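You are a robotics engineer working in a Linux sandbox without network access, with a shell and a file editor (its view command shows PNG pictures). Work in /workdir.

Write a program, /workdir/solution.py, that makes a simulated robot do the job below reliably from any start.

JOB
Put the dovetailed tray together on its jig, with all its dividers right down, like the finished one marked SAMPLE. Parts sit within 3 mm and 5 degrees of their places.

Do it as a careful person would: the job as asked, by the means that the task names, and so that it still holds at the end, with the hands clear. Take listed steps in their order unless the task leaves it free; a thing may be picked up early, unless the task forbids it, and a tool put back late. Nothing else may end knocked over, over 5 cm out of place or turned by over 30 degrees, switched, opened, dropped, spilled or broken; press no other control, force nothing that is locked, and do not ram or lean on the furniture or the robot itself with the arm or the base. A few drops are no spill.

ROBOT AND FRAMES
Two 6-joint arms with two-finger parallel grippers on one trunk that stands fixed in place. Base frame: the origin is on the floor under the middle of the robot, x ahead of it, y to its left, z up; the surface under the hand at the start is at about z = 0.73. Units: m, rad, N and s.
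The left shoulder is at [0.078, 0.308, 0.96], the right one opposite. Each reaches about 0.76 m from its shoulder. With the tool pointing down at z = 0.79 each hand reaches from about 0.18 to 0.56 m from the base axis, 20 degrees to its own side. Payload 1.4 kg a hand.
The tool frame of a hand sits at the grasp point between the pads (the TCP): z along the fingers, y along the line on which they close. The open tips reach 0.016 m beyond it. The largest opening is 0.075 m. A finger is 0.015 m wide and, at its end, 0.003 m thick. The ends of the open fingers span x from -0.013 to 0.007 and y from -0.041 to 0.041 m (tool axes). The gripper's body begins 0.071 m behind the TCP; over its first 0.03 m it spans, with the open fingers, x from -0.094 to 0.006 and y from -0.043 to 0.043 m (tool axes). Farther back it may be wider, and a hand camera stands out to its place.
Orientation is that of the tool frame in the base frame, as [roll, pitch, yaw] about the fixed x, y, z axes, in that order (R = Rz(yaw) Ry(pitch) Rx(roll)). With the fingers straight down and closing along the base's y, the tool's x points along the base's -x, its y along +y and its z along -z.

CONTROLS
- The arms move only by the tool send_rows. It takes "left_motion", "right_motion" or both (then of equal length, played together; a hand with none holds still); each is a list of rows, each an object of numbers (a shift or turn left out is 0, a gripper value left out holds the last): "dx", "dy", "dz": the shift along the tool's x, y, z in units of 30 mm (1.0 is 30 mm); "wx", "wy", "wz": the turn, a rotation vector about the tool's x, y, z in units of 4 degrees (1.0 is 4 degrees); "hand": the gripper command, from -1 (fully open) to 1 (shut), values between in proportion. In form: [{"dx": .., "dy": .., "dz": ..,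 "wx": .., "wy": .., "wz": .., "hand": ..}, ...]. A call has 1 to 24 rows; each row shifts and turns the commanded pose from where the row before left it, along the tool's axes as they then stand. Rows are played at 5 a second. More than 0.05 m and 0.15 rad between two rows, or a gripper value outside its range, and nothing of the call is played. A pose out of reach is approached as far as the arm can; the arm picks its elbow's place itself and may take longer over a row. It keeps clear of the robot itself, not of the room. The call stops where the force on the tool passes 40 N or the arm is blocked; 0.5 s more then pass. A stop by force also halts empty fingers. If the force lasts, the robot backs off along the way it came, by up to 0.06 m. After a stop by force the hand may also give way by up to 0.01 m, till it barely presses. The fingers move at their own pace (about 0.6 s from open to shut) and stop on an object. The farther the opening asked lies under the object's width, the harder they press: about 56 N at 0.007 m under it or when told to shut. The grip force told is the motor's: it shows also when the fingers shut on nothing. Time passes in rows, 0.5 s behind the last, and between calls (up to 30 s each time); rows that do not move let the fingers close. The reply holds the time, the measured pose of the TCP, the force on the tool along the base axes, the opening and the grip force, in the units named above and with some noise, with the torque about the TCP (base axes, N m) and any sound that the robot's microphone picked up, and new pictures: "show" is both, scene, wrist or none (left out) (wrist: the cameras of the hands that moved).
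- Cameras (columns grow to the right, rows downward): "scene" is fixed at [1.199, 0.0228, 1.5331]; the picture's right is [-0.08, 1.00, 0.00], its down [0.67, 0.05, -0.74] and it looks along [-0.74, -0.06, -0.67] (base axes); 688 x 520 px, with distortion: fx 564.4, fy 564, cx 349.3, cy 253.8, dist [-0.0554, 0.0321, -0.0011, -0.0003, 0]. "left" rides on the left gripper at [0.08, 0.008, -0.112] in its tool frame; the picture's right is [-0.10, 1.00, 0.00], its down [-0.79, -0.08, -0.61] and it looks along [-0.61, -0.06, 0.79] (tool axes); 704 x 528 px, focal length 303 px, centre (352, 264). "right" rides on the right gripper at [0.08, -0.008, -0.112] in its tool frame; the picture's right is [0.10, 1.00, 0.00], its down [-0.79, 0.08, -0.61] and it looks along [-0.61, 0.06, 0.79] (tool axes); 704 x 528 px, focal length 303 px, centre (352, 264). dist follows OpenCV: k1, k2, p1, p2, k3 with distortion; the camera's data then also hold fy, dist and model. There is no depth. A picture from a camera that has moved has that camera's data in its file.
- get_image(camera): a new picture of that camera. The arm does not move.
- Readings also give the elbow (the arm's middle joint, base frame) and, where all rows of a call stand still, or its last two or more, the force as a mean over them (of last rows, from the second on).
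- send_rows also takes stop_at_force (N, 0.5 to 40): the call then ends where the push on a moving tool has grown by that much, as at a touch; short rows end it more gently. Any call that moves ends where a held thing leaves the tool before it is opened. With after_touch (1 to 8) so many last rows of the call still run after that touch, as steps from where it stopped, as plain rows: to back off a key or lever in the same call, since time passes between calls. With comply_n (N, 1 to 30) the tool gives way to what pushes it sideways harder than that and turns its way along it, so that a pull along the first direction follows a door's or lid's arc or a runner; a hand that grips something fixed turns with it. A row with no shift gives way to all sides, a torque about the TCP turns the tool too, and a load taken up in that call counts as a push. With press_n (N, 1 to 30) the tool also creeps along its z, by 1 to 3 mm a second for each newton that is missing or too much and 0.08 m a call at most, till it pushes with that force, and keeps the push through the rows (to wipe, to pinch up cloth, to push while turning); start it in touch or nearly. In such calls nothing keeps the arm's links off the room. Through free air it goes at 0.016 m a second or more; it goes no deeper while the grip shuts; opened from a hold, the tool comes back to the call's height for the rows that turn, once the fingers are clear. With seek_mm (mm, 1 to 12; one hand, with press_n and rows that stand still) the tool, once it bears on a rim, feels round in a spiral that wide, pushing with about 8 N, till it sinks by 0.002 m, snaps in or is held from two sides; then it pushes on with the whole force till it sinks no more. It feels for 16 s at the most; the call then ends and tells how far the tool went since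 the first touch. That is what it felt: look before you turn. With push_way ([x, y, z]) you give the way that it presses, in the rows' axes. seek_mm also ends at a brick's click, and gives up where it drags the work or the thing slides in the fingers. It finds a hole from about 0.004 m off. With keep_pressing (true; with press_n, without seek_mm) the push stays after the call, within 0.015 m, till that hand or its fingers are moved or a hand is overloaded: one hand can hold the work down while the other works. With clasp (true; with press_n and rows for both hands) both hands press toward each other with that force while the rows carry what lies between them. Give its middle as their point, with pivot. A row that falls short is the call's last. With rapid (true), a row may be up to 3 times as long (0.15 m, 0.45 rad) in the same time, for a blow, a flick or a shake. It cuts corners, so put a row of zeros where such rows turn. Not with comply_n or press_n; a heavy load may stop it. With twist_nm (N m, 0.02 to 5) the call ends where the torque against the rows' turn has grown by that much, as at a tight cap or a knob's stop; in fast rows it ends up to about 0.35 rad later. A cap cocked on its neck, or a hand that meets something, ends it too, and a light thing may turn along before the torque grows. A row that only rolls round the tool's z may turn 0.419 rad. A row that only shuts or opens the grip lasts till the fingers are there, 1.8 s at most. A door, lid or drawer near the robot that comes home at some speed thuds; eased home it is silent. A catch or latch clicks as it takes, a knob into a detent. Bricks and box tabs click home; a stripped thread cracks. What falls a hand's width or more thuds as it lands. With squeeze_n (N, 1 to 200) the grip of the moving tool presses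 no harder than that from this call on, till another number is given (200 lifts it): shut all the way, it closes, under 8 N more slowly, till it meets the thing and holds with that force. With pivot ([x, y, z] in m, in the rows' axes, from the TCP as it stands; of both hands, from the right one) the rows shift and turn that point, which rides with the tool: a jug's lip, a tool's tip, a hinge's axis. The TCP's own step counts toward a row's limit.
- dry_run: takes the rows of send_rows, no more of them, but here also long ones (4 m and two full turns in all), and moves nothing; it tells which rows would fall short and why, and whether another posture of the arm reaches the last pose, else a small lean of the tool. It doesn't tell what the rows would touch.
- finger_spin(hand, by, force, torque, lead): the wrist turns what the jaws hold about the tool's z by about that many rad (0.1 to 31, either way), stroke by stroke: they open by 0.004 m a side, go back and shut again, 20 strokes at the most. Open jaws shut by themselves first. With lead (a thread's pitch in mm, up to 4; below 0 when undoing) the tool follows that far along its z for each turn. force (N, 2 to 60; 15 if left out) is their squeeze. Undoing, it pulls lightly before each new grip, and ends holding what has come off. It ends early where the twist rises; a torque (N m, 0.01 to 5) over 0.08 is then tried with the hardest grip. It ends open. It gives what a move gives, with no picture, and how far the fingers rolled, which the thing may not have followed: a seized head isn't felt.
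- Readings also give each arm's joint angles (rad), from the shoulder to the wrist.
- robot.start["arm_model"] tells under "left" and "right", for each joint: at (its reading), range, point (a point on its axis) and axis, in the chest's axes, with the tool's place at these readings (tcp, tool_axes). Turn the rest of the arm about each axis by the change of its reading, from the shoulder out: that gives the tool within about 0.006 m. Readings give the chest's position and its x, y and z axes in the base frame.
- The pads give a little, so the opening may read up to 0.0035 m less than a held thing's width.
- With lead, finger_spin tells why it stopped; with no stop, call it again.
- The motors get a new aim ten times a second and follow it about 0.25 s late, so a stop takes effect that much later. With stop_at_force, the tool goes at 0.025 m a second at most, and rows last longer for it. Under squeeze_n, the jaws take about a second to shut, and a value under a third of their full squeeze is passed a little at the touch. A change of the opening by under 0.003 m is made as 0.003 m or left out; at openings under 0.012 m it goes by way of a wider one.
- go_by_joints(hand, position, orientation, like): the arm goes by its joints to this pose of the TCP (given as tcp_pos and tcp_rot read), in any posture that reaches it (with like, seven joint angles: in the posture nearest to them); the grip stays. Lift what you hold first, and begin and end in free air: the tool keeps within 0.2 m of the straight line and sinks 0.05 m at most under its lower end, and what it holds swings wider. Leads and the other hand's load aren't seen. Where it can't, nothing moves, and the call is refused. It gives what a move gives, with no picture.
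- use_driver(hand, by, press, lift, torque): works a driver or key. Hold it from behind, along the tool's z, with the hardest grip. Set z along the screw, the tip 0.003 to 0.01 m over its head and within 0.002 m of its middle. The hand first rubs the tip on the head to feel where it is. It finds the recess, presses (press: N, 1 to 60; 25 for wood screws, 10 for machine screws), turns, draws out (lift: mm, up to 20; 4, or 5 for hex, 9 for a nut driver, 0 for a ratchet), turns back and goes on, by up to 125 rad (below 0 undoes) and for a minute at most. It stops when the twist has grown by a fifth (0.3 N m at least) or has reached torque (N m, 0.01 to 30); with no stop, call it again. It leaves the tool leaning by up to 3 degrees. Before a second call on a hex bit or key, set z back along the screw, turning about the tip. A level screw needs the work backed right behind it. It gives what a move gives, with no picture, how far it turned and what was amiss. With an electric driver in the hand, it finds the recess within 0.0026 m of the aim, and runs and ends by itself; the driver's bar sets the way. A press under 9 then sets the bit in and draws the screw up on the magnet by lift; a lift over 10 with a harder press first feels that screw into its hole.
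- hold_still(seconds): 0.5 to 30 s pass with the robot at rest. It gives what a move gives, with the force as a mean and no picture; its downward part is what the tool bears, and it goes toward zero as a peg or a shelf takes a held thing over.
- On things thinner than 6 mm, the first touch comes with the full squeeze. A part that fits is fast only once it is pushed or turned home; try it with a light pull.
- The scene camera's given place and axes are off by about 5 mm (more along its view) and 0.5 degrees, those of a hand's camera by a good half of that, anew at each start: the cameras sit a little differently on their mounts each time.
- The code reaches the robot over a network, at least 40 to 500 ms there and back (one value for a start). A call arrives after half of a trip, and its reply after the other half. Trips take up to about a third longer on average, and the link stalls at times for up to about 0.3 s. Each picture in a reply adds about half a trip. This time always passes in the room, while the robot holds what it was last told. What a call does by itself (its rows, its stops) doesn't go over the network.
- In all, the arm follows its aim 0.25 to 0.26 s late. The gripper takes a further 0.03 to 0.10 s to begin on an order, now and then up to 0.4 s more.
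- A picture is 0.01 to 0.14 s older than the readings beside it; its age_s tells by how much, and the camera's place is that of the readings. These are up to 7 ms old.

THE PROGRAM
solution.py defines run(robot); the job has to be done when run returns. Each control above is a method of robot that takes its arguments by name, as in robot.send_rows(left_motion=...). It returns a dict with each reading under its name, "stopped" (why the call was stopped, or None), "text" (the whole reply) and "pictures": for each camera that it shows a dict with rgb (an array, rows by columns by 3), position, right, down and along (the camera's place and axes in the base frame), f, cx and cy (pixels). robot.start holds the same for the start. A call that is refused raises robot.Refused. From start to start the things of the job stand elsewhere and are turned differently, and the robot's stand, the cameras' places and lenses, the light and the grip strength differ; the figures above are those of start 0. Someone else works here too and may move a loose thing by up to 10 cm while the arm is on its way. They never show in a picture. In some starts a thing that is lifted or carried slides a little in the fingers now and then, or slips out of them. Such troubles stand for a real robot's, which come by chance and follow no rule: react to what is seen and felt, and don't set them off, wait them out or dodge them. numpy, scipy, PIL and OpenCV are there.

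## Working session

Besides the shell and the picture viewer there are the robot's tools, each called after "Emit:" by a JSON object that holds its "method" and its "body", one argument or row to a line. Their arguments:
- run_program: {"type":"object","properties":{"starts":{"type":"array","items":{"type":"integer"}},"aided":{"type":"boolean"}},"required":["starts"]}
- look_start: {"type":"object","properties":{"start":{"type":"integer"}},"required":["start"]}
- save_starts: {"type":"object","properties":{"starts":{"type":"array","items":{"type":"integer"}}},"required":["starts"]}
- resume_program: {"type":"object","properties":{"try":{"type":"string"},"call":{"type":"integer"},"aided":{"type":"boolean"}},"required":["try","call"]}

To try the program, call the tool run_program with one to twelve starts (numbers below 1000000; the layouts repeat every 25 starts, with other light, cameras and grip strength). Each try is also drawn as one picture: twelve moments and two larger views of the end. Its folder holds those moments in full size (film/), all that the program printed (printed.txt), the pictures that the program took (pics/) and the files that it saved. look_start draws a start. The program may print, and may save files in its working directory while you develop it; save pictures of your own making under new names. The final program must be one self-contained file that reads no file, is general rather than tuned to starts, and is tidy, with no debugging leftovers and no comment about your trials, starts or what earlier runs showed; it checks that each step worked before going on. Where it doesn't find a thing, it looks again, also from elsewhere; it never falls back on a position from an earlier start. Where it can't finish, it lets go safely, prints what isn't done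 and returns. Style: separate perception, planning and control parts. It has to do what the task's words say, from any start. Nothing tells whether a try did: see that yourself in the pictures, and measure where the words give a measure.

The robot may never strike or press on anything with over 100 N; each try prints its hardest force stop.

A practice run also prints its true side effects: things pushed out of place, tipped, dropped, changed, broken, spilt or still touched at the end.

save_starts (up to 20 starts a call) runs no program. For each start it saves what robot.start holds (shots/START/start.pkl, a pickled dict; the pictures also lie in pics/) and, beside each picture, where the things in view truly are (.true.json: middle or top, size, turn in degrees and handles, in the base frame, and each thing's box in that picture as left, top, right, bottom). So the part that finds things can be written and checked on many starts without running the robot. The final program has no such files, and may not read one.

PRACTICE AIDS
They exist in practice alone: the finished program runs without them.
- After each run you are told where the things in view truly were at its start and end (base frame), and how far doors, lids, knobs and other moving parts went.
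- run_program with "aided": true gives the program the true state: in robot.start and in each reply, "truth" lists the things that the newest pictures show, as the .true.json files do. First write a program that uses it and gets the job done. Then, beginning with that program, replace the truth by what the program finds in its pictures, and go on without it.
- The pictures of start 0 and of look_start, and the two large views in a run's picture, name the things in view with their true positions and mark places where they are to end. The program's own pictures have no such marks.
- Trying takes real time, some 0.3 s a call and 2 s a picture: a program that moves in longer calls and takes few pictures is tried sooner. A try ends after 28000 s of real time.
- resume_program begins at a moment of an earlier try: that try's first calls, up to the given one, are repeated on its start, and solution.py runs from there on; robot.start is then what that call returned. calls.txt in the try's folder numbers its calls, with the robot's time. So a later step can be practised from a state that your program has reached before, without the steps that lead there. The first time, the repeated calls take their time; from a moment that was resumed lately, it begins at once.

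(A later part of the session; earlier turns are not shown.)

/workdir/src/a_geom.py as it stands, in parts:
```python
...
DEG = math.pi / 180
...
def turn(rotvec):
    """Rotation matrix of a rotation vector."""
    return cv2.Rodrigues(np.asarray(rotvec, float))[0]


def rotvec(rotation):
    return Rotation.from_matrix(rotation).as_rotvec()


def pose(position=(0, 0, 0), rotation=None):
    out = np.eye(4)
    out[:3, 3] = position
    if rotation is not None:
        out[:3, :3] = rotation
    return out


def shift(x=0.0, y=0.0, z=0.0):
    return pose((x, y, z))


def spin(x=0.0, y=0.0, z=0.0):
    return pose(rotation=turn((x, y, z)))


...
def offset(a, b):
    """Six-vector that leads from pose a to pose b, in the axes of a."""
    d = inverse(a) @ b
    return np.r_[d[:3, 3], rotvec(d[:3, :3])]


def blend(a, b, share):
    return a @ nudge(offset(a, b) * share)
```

View /workdir/pics/a.png

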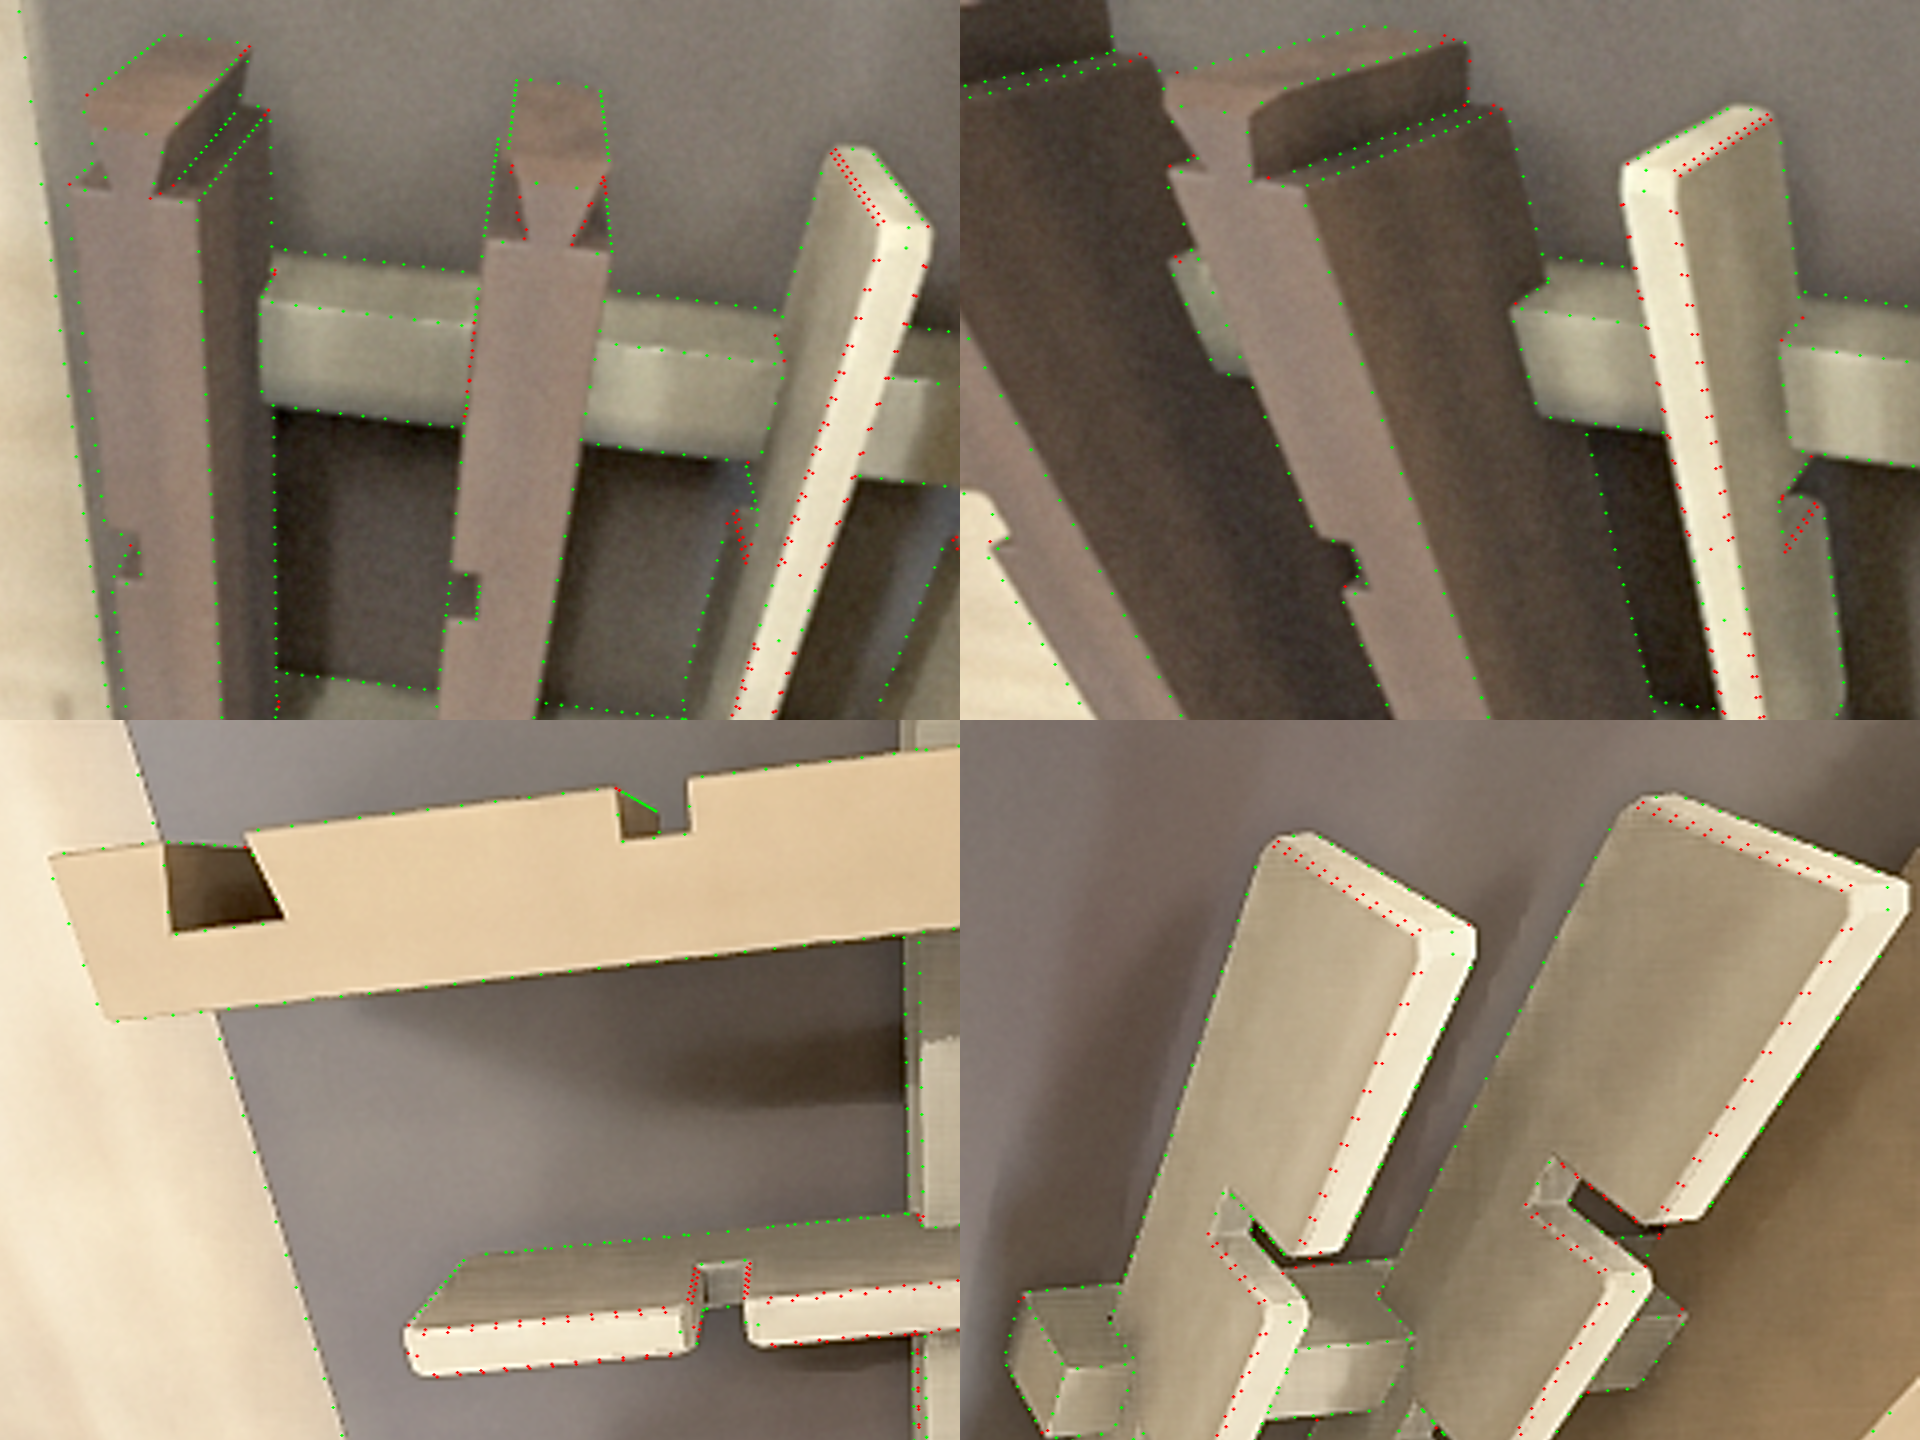

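```bash
cd /workdir; cat > dev/kin0.py <<'E'
import sys; sys.path.insert(0,'/workdir/src')
from a_geom import *
USED=[0,1,3,4,5,6]
def read_pose(r,h): return pose(r[h+'_tcp_pos'],Rotation.from_euler('xyz',r[h+'_tcp_rot']).as_matrix())
def mk(p,yaw=0,tilt=0,lean=0):
    return pose(p)@spin(z=yaw*DEG)@spin(x=lean*DEG)@spin(y=(180-tilt)*DEG)
class Kin:
    def __init__(s,start,h):
        m=start['arm_model'][h];c=np.array(start['chest position'])
        s.q0=np.array(m['at'])[USED];s.rng=np.array(m['range'])[USED]
        s.pt=np.array(m['point'])[USED]+c;s.ax=np.array(m['axis'])[USED];s.ax/=np.linalg.norm(s.ax,axis=1)[:,None]
        s.T0=pose(np.array(m['tcp'])+c,Rotation.from_matrix(np.array(m['tool_axes']).T).as_matrix())
    def fk(s,q,jac=False):
        R=np.eye(3);t=np.zeros(3);A=[];P=[]
        for a,p,d in zip(s.ax,s.pt,q-s.q0):
            A.append(R@a);P.append(R@p+t);Q=turn(a*d);t=t+R@(p-Q@p);R=R@Q
        T=pose(t,R)@s.T0
        if not jac: return T
        A=np.array(A);P=np.array(P)
        return T,np.vstack([np.cross(A,T[:3,3]-P).T,A.T]),P
    def ik(s,T,q,n=30):
        q=np.array(q,float)
        for i in range(n):
            X,J,_=s.fk(q,True);e=np.r_[T[:3,3]-X[:3,3],0.3*rotvec(T[:3,:3]@X[:3,:3].T)];J[3:]*=.3
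            if np.abs(e).max()<1e-6: break
            d=np.linalg.solve(J.T@J+1e-5*np.eye(6),J.T@e);q+=d*min(1,0.4/np.abs(d).max())
            q[2]=max(q[2],0.26)
        return q,np.linalg.norm(e)
E
cat > dev/k1.py <<'E'
from kin0 import *
import pickle
np.set_printoptions(suppress=True,linewidth=170,precision=1)
log=pickle.load(open('runs/004_start3/log.pkl','rb'))
K={h:Kin(log[0],h) for h in ('left','right')}
print(log[0]['arm_model']['left']['tool_axes'])
cm=[('left',mk(*a)) for a in [([0.50,0.295,0.85],0,10),([0.50,0.22,0.85],0,10),([0.46,0.36,0.85],-60,0),([0.46,0.22,0.85],-90,0),([0.46,0.28,0.85],80,0),([0.46,0.10,0.84],0,10),([0.42,0.06,0.81],-90,0),([0.50,0.10,0.95],-20,35),([0.62,0.10,0.90],-20,45),([0.35,0.35,0.95],0,0)]]+[('right',mk(*a)) for a in [([0.48,-0.32,0.85],0,10),([0.48,-0.20,0.85],0,10),([0.46,-0.36,0.84],80,0),([0.46,-0.18,0.84],-70,0),([0.46,-0.08,0.84],0,10),([0.42,0.0,0.86],20,0)]]
U=np.r_[[1000]*3,[1000]*3]
for (h,T),r in zip(cm,log[-16:]):
    q=np.array(r[h+'_joint angles'])[USED];qc,e=K[h].ik(T,q)
    print(h,'fk-read',offset(read_pose(r,h),K[h].fk(q))*U,'cmd-q',(qc-q)*1000,round(e,4))
h='left';C=mk([0.40,0.27,0.86],0,10);i=4
for ax in range(3):
    for s in [1,1,1,1,1,1,-1,-1,-1,-1,-1,-1]:
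        C=C@pose(np.eye(3)[ax]*s*.001);r=log[i];i+=1
        q=np.array(r[h+'_joint angles'])[USED];qc,e=K[h].ik(C,q);qm,_=K[h].ik(read_pose(r,h),q)
        if i==5: q0=qm
        print(ax,s,(qc-q0)*1000,(qm-q0)*1000)
E
python3 dev/k1.py
```

```text
[[-0.9999, -0.0119, 0.0083], [-0.0118, 0.9999, 0.0064], [-0.0084, 0.0063, -0.9999]]
left fk-read [-0.6 -0.4 -0.1 -1.2 -0.7  1.2] cmd-q [ -4.9  22.4 -16.8  14.5  -5.3 -10. ] 0.0
left fk-read [-0.1  0.1  0.1  0.5  0.2  0.4] cmd-q [ -1.6  20.7 -12.4   9.4  12.9   9.8] 0.0
left fk-read [-0.4  0.   0.1  0.6 -1.4 -0.6] cmd-q [ -7.7 -21.1   0.2  12.5   3.8 -18.9] 0.0
left fk-read [ 0.7 -0.1 -0.   1.4  0.4 -2.7] cmd-q [  2.8 -14.4 -11.9   3.9   8.8 -10. ] 0.0
left fk-read [-0.2 -0.2 -0.2  0.2 -0.2 -0.7] cmd-q [ -3.  -34.7  25.1 -19.8   4.8  14.2] 0.0
left fk-read [ 0.4 -0.5 -0.1  0.1  1.   1.7] cmd-q [  0.8  27.2 -24.1  -6.1  11.4  -8.2] 0.0
left fk-read [ 0.3  0.5  0.  -0.   0.5 -1.4] cmd-q [ 7.2 18.4 18.6  1.6 -7.2 -8.6] 0.0
left fk-read [-0.4 -0.1 -0.3  0.1 -1.8  0.1] cmd-q [ -4.3 -22.9  19.3 -18.8  10.6  11.7] 0.0
left fk-read [ 0.1 -0.3  0.1  0.5 -1.6  0.3] cmd-q [ -3.8  33.1 -35.  -12.9 -10.1  -9.9] 0.0
left fk-read [-0.4  0.2  0.4 -0.1  0.3  0.6] cmd-q [ -7.5 -16.   -0.4  18.    8.8 -15.5] 0.0
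right fk-read [-0.1  0.3 -0.1  0.7  0.7  0.8] cmd-q [ -8.3  29.5 -24.6  10.3 -13.2 -14.6] 0.0
right fk-read [ 0.1 -0.3 -0.1  1.3  0.7 -0.8] cmd-q [  4.   33.5 -28.8   9.7  10.8  13.7] 0.0
right fk-read [ 0.2 -0.  -0.  -0.3  0.2  1.7] cmd-q [-11.2 -23.6   4.1   6.1  10.9 -16.4] 0.0
right fk-read [-0.1 -0.1  0.4 -0.1  0.2  0.7] cmd-q [  4.  -29.2   6.5  -8.8   8.8  12.7] 0.0
right fk-read [-0.4  0.2  0.1 -0.6  0.   1.6] cmd-q [  4.8  29.2 -29.7  -1.5  10.3  -7.4] 0.0
right fk-read [-0.1  0.5 -0.1 -0.3 -0.8  0.6] cmd-q [  5.4  31.  -30.8  20.3  -7.2  -8.6] 0.0
0 1 [ -5.4   6.2  11.9 -12.2   6.9  10.1] [0. 0. 0. 0. 0. 0.]
0 1 [ -5.2   3.1  17.1 -14.2   7.   10.3] [ 0.3  0.4  6.4 -1.8 -0.3  0.3]
0 1 [ -4.9  -0.   22.2 -16.2   7.   10.6] [ 0.2  0.2  8.  -3.2  0.   2.3]
0 1 [ -4.7  -3.1  27.3 -18.1   7.1  10.8] [-0.5  0.2 11.4 -4.6 -0.2  1.6]
0 1 [ -4.5  -6.2  32.4 -20.1   7.1  11. ] [-0.5 -0.7 17.1 -7.4 -0.4  1.6]
0 1 [ -4.2  -9.4  37.4 -22.1   7.1  11.3] [-0.   0.5 16.7 -6.1  0.5  2.1]
0 -1 [ -4.5  -6.2  32.4 -20.1   7.1  11. ] [-0.   0.5 16.7 -6.1  0.5  2.1]
0 -1 [ -4.7  -3.1  27.3 -18.1   7.1  10.8] [-0.3  0.4 16.8 -6.2  0.5  1.8]
0 -1 [ -4.9  -0.   22.2 -16.2   7.   10.6] [-0.9  0.4 16.9 -6.2  0.4  1.2]
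0 -1 [ -5.2   3.1  17.1 -14.2   7.   10.3] [-1.5  0.6 16.5 -6.1  0.3  0.7]
0 -1 [ -5.4   6.2  11.9 -12.2   6.9  10.1] [-2.9  1.1 16.7 -6.8 -0.6  1.2]
0 -1 [ -5.7   9.4   6.8 -10.2   6.9   9.9] [-3.2  1.6 16.4 -7.1 -0.7  0.9]
1 1 [ -8.5   9.1   7.2 -10.3   6.4   7.1] [-3.8  1.4 16.3 -6.7 -0.8  0.4]
1 1 [-11.3   8.8   7.6 -10.5   5.9   4.3] [-6.7  1.1 16.8 -6.9 -0.8  0.4]
1 1 [-14.1   8.5   8.  -10.6   5.4   1.6] [-10.2   0.5  18.   -7.5  -0.8  -0.1]
1 1 [-16.9   8.2   8.4 -10.8   5.   -1.2] [-10.8   0.5  18.   -7.5  -0.9  -0.6]
1 1 [-19.7   8.    8.8 -10.9   4.5  -3.9] [-14.    0.9  16.6  -6.4   0.2   0.2]
1 1 [-22.5   7.7   9.1 -11.1   4.   -6.7] [-19.3   0.2  18.   -7.2  -1.2  -2. ]
1 -1 [-19.7   8.    8.8 -10.9   4.5  -3.9] [-18.8   0.2  17.9  -7.2  -1.1  -1.4]
1 -1 [-16.9   8.2   8.4 -10.8   5.   -1.2] [-18.2   0.3  17.8  -7.2  -1.   -0.9]
1 -1 [-14.1   8.5   8.  -10.6   5.4   1.6] [-14.    0.9  16.6  -6.4   0.2   0.2]
1 -1 [-11.3   8.8   7.6 -10.5   5.9   4.3] [-12.8   0.9  16.2  -6.    0.4   1.3]
1 -1 [ -8.5   9.1   7.2 -10.3   6.4   7.1] [-12.8   0.9  16.2  -6.    0.4   1.3]
1 -1 [ -5.7   9.4   6.8 -10.2   6.9   9.9] [-11.    0.2  16.7  -5.8   0.4   1.1]
2 1 [ -5.7  11.5   8.1 -13.6   6.9   9.8] [-9.6  1.3 16.9 -7.1  0.6  2.5]
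2 1 [ -5.7  13.6   9.4 -17.    6.9   9.8] [-9.9  1.8 16.7 -7.4  0.5  2.2]
2 1 [ -5.8  15.8  10.6 -20.4   6.9   9.7] [-10.4   1.4  17.2  -9.6  -0.4   1.7]
2 1 [ -5.8  18.   11.9 -23.8   6.9   9.7] [-10.1   0.6  17.7 -13.4  -0.    1.9]
2 1 [ -5.9  20.1  13.1 -27.2   6.9   9.7] [-10.4   2.   16.3 -14.4  -1.    1.6]
2 1 [ -5.9  22.3  14.3 -30.7   6.9   9.6] [-10.4   1.   17.7 -16.7  -0.9   1.6]
2 -1 [ -5.9  20.1  13.1 -27.2   6.9   9.7] [-10.4   1.   17.7 -16.7  -0.9   1.6]
2 -1 [ -5.8  18.   11.9 -23.8   6.9   9.7] [-10.4   0.8  17.5 -16.4  -0.9   1.6]
2 -1 [ -5.8  15.8  10.6 -20.4   6.9   9.7] [-10.4   0.8  17.5 -16.4  -0.9   1.6]
2 -1 [ -5.7  13.6   9.4 -17.    6.9   9.8] [-10.4   0.8  17.5 -16.4  -0.9   1.6]
2 -1 [ -5.7  11.5   8.1 -13.6   6.9   9.8] [-11.    0.6  17.3 -16.   -1.    1. ]
2 -1 [ -5.7   9.4   6.8 -10.2   6.9   9.9] [-10.7   0.7  17.3 -16.   -0.9   1.3]
```

```bash
cd /workdir; cat > dev/k2.py <<'E'
from kin0 import *
import pickle
np.set_printoptions(suppress=True,linewidth=170,precision=2)
log=pickle.load(open('runs/004_start3/log.pkl','rb'))
K={h:Kin(log[0],h) for h in ('left','right')}
# stiffness
rows=[]
cm=[('left',mk(*a)) for a in [([0.50,0.295,0.85],0,10),([0.50,0.22,0.85],0,10),([0.46,0.36,0.85],-60,0),([0.46,0.22,0.85],-90,0),([0.46,0.28,0.85],80,0),([0.46,0.10,0.84],0,10),([0.42,0.06,0.81],-90,0),([0.50,0.10,0.95],-20,35),([0.62,0.10,0.90],-20,45),([0.35,0.35,0.95],0,0)]]+[('right',mk(*a)) for a in [([0.48,-0.32,0.85],0,10),([0.48,-0.20,0.85],0,10),([0.46,-0.36,0.84],80,0),([0.46,-0.18,0.84],-70,0),([0.46,-0.08,0.84],0,10),([0.42,0.0,0.86],20,0)]]
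Es=[];Ts=[]
for (h,T),r in zip(cm,log[-16:]):
    q=np.array(r[h+'_joint angles'])[USED];qc,e=K[h].ik(T,q);_,J,_=K[h].fk(q,True)
    Es.append(qc-q);Ts.append(-J.T@np.r_[r[h+'_mean force'],r[h+'_torque']])
Es=np.array(Es);Ts=np.array(Ts);print('Kp',(Es*Ts).sum(0)/(Es*Es).sum(0))
for h in K:
    k=K[h];T,J,P=k.fk(np.array([0,0,np.pi/2,np.pi/2,np.pi/2,0]),True);print(h,np.round(P*1000,1),np.round(J[3:].T,4),np.round(T[:3,3]*1000,1),T[:3,:3].round(4),sep='\n')
def reach(h,T):
    k=K[h];w=T[:3,3]-0.2*T[:3,2]-0.045*T[:3,0];a=np.arctan2(w[1]-k.pt[0][1],w[0]-.06)*k.ax[0][2]
    yaw=np.arctan2(-T[1,0],-T[0,0])
    q6=((yaw-a*k.ax[0][2]+np.pi)%(2*np.pi)-np.pi)*k.ax[5][2]
    q,e=k.ik(T,[a,1,0.9,1.2,1.57,q6],25)
    ok=e<1e-4 and q[2]>0.55 and np.all(q>k.rng[:,0]+.06) and np.all(q<k.rng[:,1]-.06)
    return ok,q
for cx,cy in [(.48,.005),(.48,.055),(.53,-.095),(.53,-.045),(.53,.005),(.53,.055),(.53,.105)]:
  for h in K:
   for s in (0,180):
    out=[]
    for th in (-25,0,15,35):
      for u in (-.06,0,.06):
        best=99
        for al in range(0,31,3):
            P=pose((cx+.071,cy,.762+.018))@spin(y=-al*DEG)@spin(z=np.pi/2)
            T=P@shift(u,0,.04)@spin(z=s*DEG)@spin(y=(180-th)*DEG)
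            if reach(h,T)[0]: best=al;break
        out.append(best)
    print(cx,cy,h,s,np.array(out).reshape(4,3).tolist())
E
time python3 dev/k2.py
```

```text
Kp [ 37.8  -31.26 108.98 -53.99   7.09  -4.42]
left
[[  60.1  300.1  919. ]
 [  80.1  300.1  959.9]
 [  80.1  300.1 1223.9]
 [ 325.1  300.1 1283.9]
 [ 364.6  300.1 1209.9]
 [ 325.1  300.1 1174.6]]
[[ 0.  0. -1.]
 [-0.  1.  0.]
 [-0.  1. -0.]
 [-0.  1.  0.]
 [ 1.  0.  0.]
 [ 0.  0.  1.]]
[ 281.1  300.1 1043.6]
[[-1. -0. -0.]
 [-0.  1. -0.]
 [ 0. -0. -1.]]
right
[[  60.1 -299.9  919. ]
 [  80.1 -299.9  959.9]
 [  80.1 -299.9 1223.9]
 [ 325.  -299.8 1283.9]
 [ 364.5 -299.9 1209.9]
 [ 325.  -299.9 1174.6]]
[[ 0.  0.  1.]
 [-0.  1.  0.]
 [-0.  1. -0.]
 [-0.  1.  0.]
 [-1. -0.  0.]
 [-0.  0. -1.]]
[ 281.  -299.9 1043.6]
[[-1. -0. -0.]
 [-0.  1.  0.]
 [ 0.  0. -1.]]
0.48 0.005 left 0 [[99, 0, 0], [99, 99, 3], [99, 99, 99], [99, 99, 99]]
0.48 0.005 left 180 [[99, 99, 30], [99, 21, 12], [21, 12, 6], [9, 3, 0]]
0.48 0.005 right 0 [[99, 99, 99], [12, 21, 99], [6, 12, 21], [0, 3, 9]]
0.48 0.005 right 180 [[0, 0, 99], [3, 99, 99], [99, 99, 99], [99, 99, 99]]
0.48 0.055 left 0 [[0, 0, 0], [99, 3, 0], [99, 99, 3], [99, 99, 99]]
0.48 0.055 left 180 [[99, 99, 21], [21, 12, 6], [12, 6, 0], [3, 0, 0]]
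0.48 0.055 right 0 [[99, 99, 99], [21, 99, 99], [12, 21, 99], [3, 9, 15]]
0.48 0.055 right 180 [[0, 99, 99], [99, 99, 99], [99, 99, 99], [99, 99, 99]]
0.53 -0.095 left 0 [[99, 99, 18], [99, 99, 99], [99, 99, 99], [99, 99, 99]]
0.53 -0.095 left 180 [[99, 99, 99], [99, 99, 99], [99, 99, 27], [99, 24, 15]]
0.53 -0.095 right 0 [[24, 99, 99], [12, 18, 27], [9, 12, 18], [6, 6, 9]]
0.53 -0.095 right 180 [[6, 6, 9], [9, 12, 15], [12, 15, 99], [99, 99, 99]]
0.53 -0.045 left 0 [[99, 27, 9], [99, 99, 99], [99, 99, 99], [99, 99, 99]]
0.53 -0.045 left 180 [[99, 99, 99], [99, 99, 30], [99, 30, 21], [27, 18, 12]]
0.53 -0.045 right 0 [[99, 99, 99], [18, 24, 99], [12, 18, 24], [6, 9, 15]]
0.53 -0.045 right 180 [[6, 9, 12], [9, 15, 99], [15, 99, 99], [99, 99, 99]]
0.53 0.005 left 0 [[99, 9, 6], [99, 99, 12], [99, 99, 99], [99, 99, 99]]
0.53 0.005 left 180 [[99, 99, 99], [99, 30, 21], [30, 21, 15], [18, 12, 9]]
0.53 0.005 right 0 [[99, 99, 99], [24, 99, 99], [15, 24, 99], [9, 12, 21]]
0.53 0.005 right 180 [[6, 12, 99], [15, 99, 99], [99, 99, 99], [99, 99, 99]]
0.53 0.055 left 0 [[12, 6, 6], [99, 15, 9], [99, 99, 15], [99, 99, 99]]
0.53 0.055 left 180 [[99, 99, 99], [99, 24, 15], [24, 15, 12], [12, 9, 6]]
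0.53 0.055 right 0 [[99, 99, 99], [30, 99, 99], [21, 30, 99], [12, 18, 27]]
0.53 0.055 right 180 [[9, 30, 99], [99, 99, 99], [99, 99, 99], [99, 99, 99]]
0.53 0.105 left 0 [[9, 6, 6], [15, 9, 6], [99, 15, 9], [99, 99, 99]]
0.53 0.105 left 180 [[99, 99, 24], [24, 18, 12], [18, 12, 9], [9, 6, 6]]
0.53 0.105 right 0 [[99, 99, 99], [99, 99, 99], [30, 99, 99], [18, 27, 99]]
0.53 0.105 right 180 [[27, 99, 99], [99, 99, 99], [99, 99, 99], [99, 99, 99]]
real	0m11.426s
user	0m11.498s
sys	0m0.063s
```

```bash
cd /workdir; cat > dev/arm0.py <<'E'
from kin0 import *
import pickle,time
class Arm:
    def __init__(s,robot,h,log):
        s.r=robot;s.h=h;s.k=Kin(robot.start,h);s.log=log;s.last=robot.start
        s.q=np.array(robot.start[h+'_joint angles'])[USED];s.tag=''
    def took(s,r):
        s.last=r;s.q=np.array(r[s.h+'_joint angles'])[USED]
        s.log.append((s.h,s.tag,s.qa.copy(),r))
        if r['stopped']: print('STOP',s.h,s.tag,r['stopped'])
        return r
    def ik(s,T):
        k=s.k;w=T[:3,3]-0.2*T[:3,2]-0.045*T[:3,0];a=np.arctan2(w[1]-k.pt[0][1],w[0]-.06)
        q6=((np.arctan2(-T[1,0],-T[0,0])-a+np.pi)%(2*np.pi)-np.pi)*k.ax[5][2]
        q,e=k.ik(T,[a*k.ax[0][2],1,0.9,1.2,1.57,q6],40)
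        return q if e<1e-4 and q[2]>0.45 and np.all(q>k.rng[:,0]+.05) and np.all(q<k.rng[:,1]-.05) else None
    def jump(s,T):
        s.qa=s.ik(T);s.C=T
        return s.took(s.r.go_by_joints(hand=s.h,position=list(T[:3,3]),orientation=list(Rotation.from_matrix(T[:3,:3]).as_euler('xyz'))))
    def play(s,qs,pic=False,hand=None,**kw):
        rows=[]
        for q in qs:
            T=s.k.fk(q);d=offset(s.C,T);s.C=T
            row=dict(zip(('dx','dy','dz','wx','wy','wz'),map(float,np.r_[d[:3]/.03,d[3:]/(4*DEG)])))
            if hand is not None: row['hand']=hand
            rows.append(row)
        s.qa=np.array(q)
        while rows:
            r=s.r.send_rows(**{s.h+'_motion':rows[:24]},show='wrist' if pic and len(rows)<=24 else 'none',**kw);rows=rows[24:]
        return s.took(r)
    def path(s,T,step=0.03):
        d=offset(s.C,T);n=int(max(1,np.ceil(np.linalg.norm(d[:3])/step),np.ceil(np.linalg.norm(d[3:])/.12)));q=s.qa;qs=[]
        for i in range(n):
            q,_=s.k.ik(blend(s.C,T,(i+1)/n),q);qs.append(q)
        return qs
    def go(s,T,pic=False,step=0.03,**kw):
        qs=s.path(T,step);return s.play(qs+[qs[-1]]*2,pic,**kw)
    def goq(s,q,pic=False,**kw):
        n=int(max(1,np.ceil(np.abs(q-s.qa).max()/.06)));qs=[s.qa+(q-s.qa)*(i+1)/n for i in range(n)]
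        return s.play(qs+[q]*2,pic,**kw)
E
cat > solution.py <<'E'
import sys; sys.path.insert(0,'/workdir/dev')
from arm0 import *
def run(robot):
    log=[];rng=np.random.default_rng(1);t0=time.time()
    cx,cy=.53,-.095
    for h,sg in (('left',1),('right',-1)):
        a=Arm(robot,h,log);a.jump(mk([.36,sg*.27,.9]))
        a.tag='rand'
        for i in range(20):
            while True:
                T=mk([rng.uniform(.42,.58),cy+sg*rng.uniform(-.1,.3),rng.uniform(.86,.9)],rng.uniform(-100,100),rng.uniform(0,30),rng.uniform(-10,10))
                q=a.ik(T)
                if q is not None and abs(q[5]-a.qa[5])<1.7: break
            a.go(T,True)
        print('rand',time.time()-t0,a.last['clock'])
        a.go(mk([.53,cy+sg*.12,.86],0,30));q0=a.qa.copy();step=np.array([1,4,4,2,1.5,1.5])*1e-3
        a.tag='ramp'
        for k in list(range(1,25))+list(range(23,-10,-1)): a.play([q0+k*step],k%4==0 and h=='left' or k%8==0)
        print('ramp',time.time()-t0,a.last['clock'])
        a.tag='dither'
        band=np.array([6,30,30,14,10,10])*1e-3
        for i in range(10):
            q=q0+rng.uniform(-1,1,6)*.01
            if i<5: qs=[q+band*(-1)**k*1.6*(1-k/22) for k in range(23)]
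            else: qs=[q+band*(-1)**(k//2)*1.6*(1-k/22) for k in range(23)]
            a.play(qs,i%2==0)
        a.tag='grip'
        a.go(mk([.30,sg*.27,.80],0,-10))
        for g in (-1,-.5,0,.3,.6,1,-1):
            a.play([a.qa]*2,True,hand=g);print(g,a.last[h+'_grip_width'],a.last[h+'_finger_force'])
        a.go(mk([.3,sg*.4,.92]))
    pickle.dump((robot.start,log),open('log.pkl','wb'));print(time.time()-t0)
E
```

```text
(no output)
```

Emit:
{"method": "run_program", "body": {
  "starts": [0],
  "aided": true
}}

```text
start 0: the program crashed; ended at 101 s after 80 calls; force stops 0; side effects: none; picture: runs/005_start0/film.png
truly, at the start (base frame, m): tray side middle [0.56, 0.245, 0.78], turned 0.0 degrees; tray side middle [0.56, 0.195, 0.78], turned 0.0 degrees; tray end middle [0.53, -0.411, 0.784], turned -90.0 degrees; tray end middle [0.53, -0.456, 0.784], turned -90.0 degrees; long divider middle [0.56, 0.149, 0.78], turned 0.0 degrees; long divider middle [0.56, 0.105, 0.78], turned 0.0 degrees; short divider middle [0.53, -0.263, 0.78], turned 0.0 degrees; short divider middle [0.53, -0.299, 0.78], turned 0.0 degrees; short divider middle [0.53, -0.335, 0.78], turned 0.0 degrees; short divider middle [0.53, -0.371, 0.78], turned 0.0 degrees
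truly, at the end (base frame, m): tray side middle [0.56, 0.245, 0.78], turned 0.0 degrees; tray side middle [0.56, 0.195, 0.78], turned 0.0 degrees; tray end middle [0.53, -0.411, 0.784], turned -90.0 degrees; tray end middle [0.53, -0.456, 0.784], turned -90.0 degrees; long divider middle [0.56, 0.149, 0.78], turned 0.0 degrees; long divider middle [0.56, 0.105, 0.78], turned 0.0 degrees; short divider middle [0.53, -0.263, 0.78], turned 0.0 degrees; short divider middle [0.53, -0.299, 0.78], turned 0.0 degrees; short divider middle [0.53, -0.335, 0.78], turned 0.0 degrees; short divider middle [0.53, -0.371, 0.78], turned 0.0 degrees; tray bottom middle [0.53, -0.095, 0.756], turned -90.0 degrees; dovetail jig board middle [0.56, -0.095, 0.752], turned -90.0 degrees; finished sample middle [0.851, 0.001, 0.76], turned -87.0 degrees
rand 46.73635387420654 53.7
ramp 87.56415009498596 100.8
Traceback (most recent call last):
  File "solution.py", line 26, in run
    a.play(qs,i%2==0)
    ~~~~~~^^^^^^^^^^^
  File "/workdir/dev/arm0.py", line 29, in play
    r=s.r.send_rows(**{s.h+'_motion':rows[:24]},show='wrist' if pic and len(rows)<=24 else 'none',**kw);rows=rows[24:]
Refused: row 1 steps farther than a row can; nothing moved
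```

```bash
cd /workdir; python3 - <<'E'
s=open('solution.py').read()
s=s.replace("band=np.array([6,30,30,14,10,10])*1e-3","band=np.array([6,28,-28,14,10,10])*1e-3")
s=s.replace("""    log=[];rng""","""    log=[]
    try: work(robot,log)
    finally: pickle.dump((robot.start,log),open('log.pkl','wb'))
def work(robot,log):
    rng""")
open('solution.py','w').write(s)
E
```

```text
(no output)
```

Emit:
{"method": "run_program", "body": {
  "starts": [0,1],
  "aided": true
}}

```text
start 0: the program ran to its end; ended at 334 s after 196 calls; force stops 0; side effects: none; picture: runs/006_start0/film.png
truly, at the start (base frame, m): tray side middle [0.56, 0.245, 0.78], turned 0.0 degrees; tray side middle [0.56, 0.195, 0.78], turned 0.0 degrees; tray end middle [0.53, -0.411, 0.784], turned -90.0 degrees; tray end middle [0.53, -0.456, 0.784], turned -90.0 degrees; long divider middle [0.56, 0.149, 0.78], turned 0.0 degrees; long divider middle [0.56, 0.105, 0.78], turned 0.0 degrees; short divider middle [0.53, -0.263, 0.78], turned 0.0 degrees; short divider middle [0.53, -0.299, 0.78], turned 0.0 degrees; short divider middle [0.53, -0.335, 0.78], turned 0.0 degrees; short divider middle [0.53, -0.371, 0.78], turned 0.0 degrees
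truly, at the end (base frame, m): tray side middle [0.56, 0.245, 0.78], turned 0.0 degrees; tray side middle [0.56, 0.195, 0.78], turned 0.0 degrees; tray end middle [0.53, -0.411, 0.784], turned -90.0 degrees; tray end middle [0.53, -0.456, 0.784], turned -90.0 degrees; long divider middle [0.56, 0.149, 0.78], turned 0.0 degrees; long divider middle [0.56, 0.105, 0.78], turned 0.0 degrees; short divider middle [0.53, -0.263, 0.78], turned 0.0 degrees; short divider middle [0.53, -0.299, 0.78], turned 0.0 degrees; short divider middle [0.53, -0.335, 0.78], turned 0.0 degrees; short divider middle [0.53, -0.371, 0.78], turned 0.0 degrees; tray bottom middle [0.53, -0.095, 0.756], turned -90.0 degrees; dovetail jig board middle [0.56, -0.095, 0.752], turned -90.0 degrees
rand 46.8189058303833 53.9
ramp 85.47719383239746 100.5
-1 0.075 0.1
-0.5 0.056 0.1
0 0.038 0.0
0.3 0.026 0.0
0.6 0.015 0.0
1 0.0 43.4
-1 0.0747 0.0
rand 185.1514596939087 223.2
ramp 253.91821002960205 269.3
-1 0.075 0.0
-0.5 0.056 0.1
0 0.038 0.1
0.3 0.026 0.0
0.6 0.015 0.0
1 0.0 43.0
-1 0.075 0.1
304.82207918167114

start 1: the program ran to its end; ended at 350 s after 196 calls; force stops 0; side effects: none; picture: runs/006_start1/film.png
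truly, at the start (base frame, m): tray side middle [0.56, 0.245, 0.78], turned 0.0 degrees; tray side middle [0.56, 0.195, 0.78], turned 0.0 degrees; tray end middle [0.53, -0.411, 0.784], turned -90.0 degrees; tray end middle [0.53, -0.456, 0.784], turned -90.0 degrees; long divider middle [0.56, 0.149, 0.78], turned 0.0 degrees; long divider middle [0.56, 0.105, 0.78], turned 0.0 degrees; short divider middle [0.53, -0.263, 0.78], turned 0.0 degrees; short divider middle [0.53, -0.299, 0.78], turned 0.0 degrees; short divider middle [0.53, -0.335, 0.78], turned 0.0 degrees; short divider middle [0.53, -0.371, 0.78], turned 0.0 degrees
truly, at the end (base frame, m): tray side middle [0.56, 0.245, 0.78], turned 0.0 degrees; tray side middle [0.56, 0.195, 0.78], turned 0.0 degrees; tray end middle [0.53, -0.411, 0.784], turned -90.0 degrees; tray end middle [0.53, -0.456, 0.784], turned -90.0 degrees; long divider middle [0.56, 0.149, 0.78], turned 0.0 degrees; long divider middle [0.56, 0.105, 0.78], turned 0.0 degrees; short divider middle [0.53, -0.263, 0.78], turned 0.0 degrees; short divider middle [0.53, -0.299, 0.78], turned 0.0 degrees; short divider middle [0.53, -0.335, 0.78], turned 0.0 degrees; short divider middle [0.53, -0.371, 0.78], turned 0.0 degrees; tray bottom middle [0.53, -0.095, 0.756], turned -90.0 degrees; dovetail jig board middle [0.56, -0.095, 0.752], turned -90.0 degrees
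rand 47.224018573760986 55.7
ramp 90.1694700717926 106.7
-1 0.0749 0.0
-0.5 0.0559 0.1
0 0.0379 0.1
0.3 0.0259 0.1
0.6 0.0149 0.0
1 0.0 44.8
-1 0.0749 0.1
rand 195.41761207580566 233.0
ramp 255.24757742881775 282.8
-1 0.0749 0.0
-0.5 0.0559 0.0
0 0.0379 0.0
0.3 0.0259 0.1
0.6 0.0149 0.1
1 0.0 45.2
-1 0.0749 0.1
309.30962204933167
```

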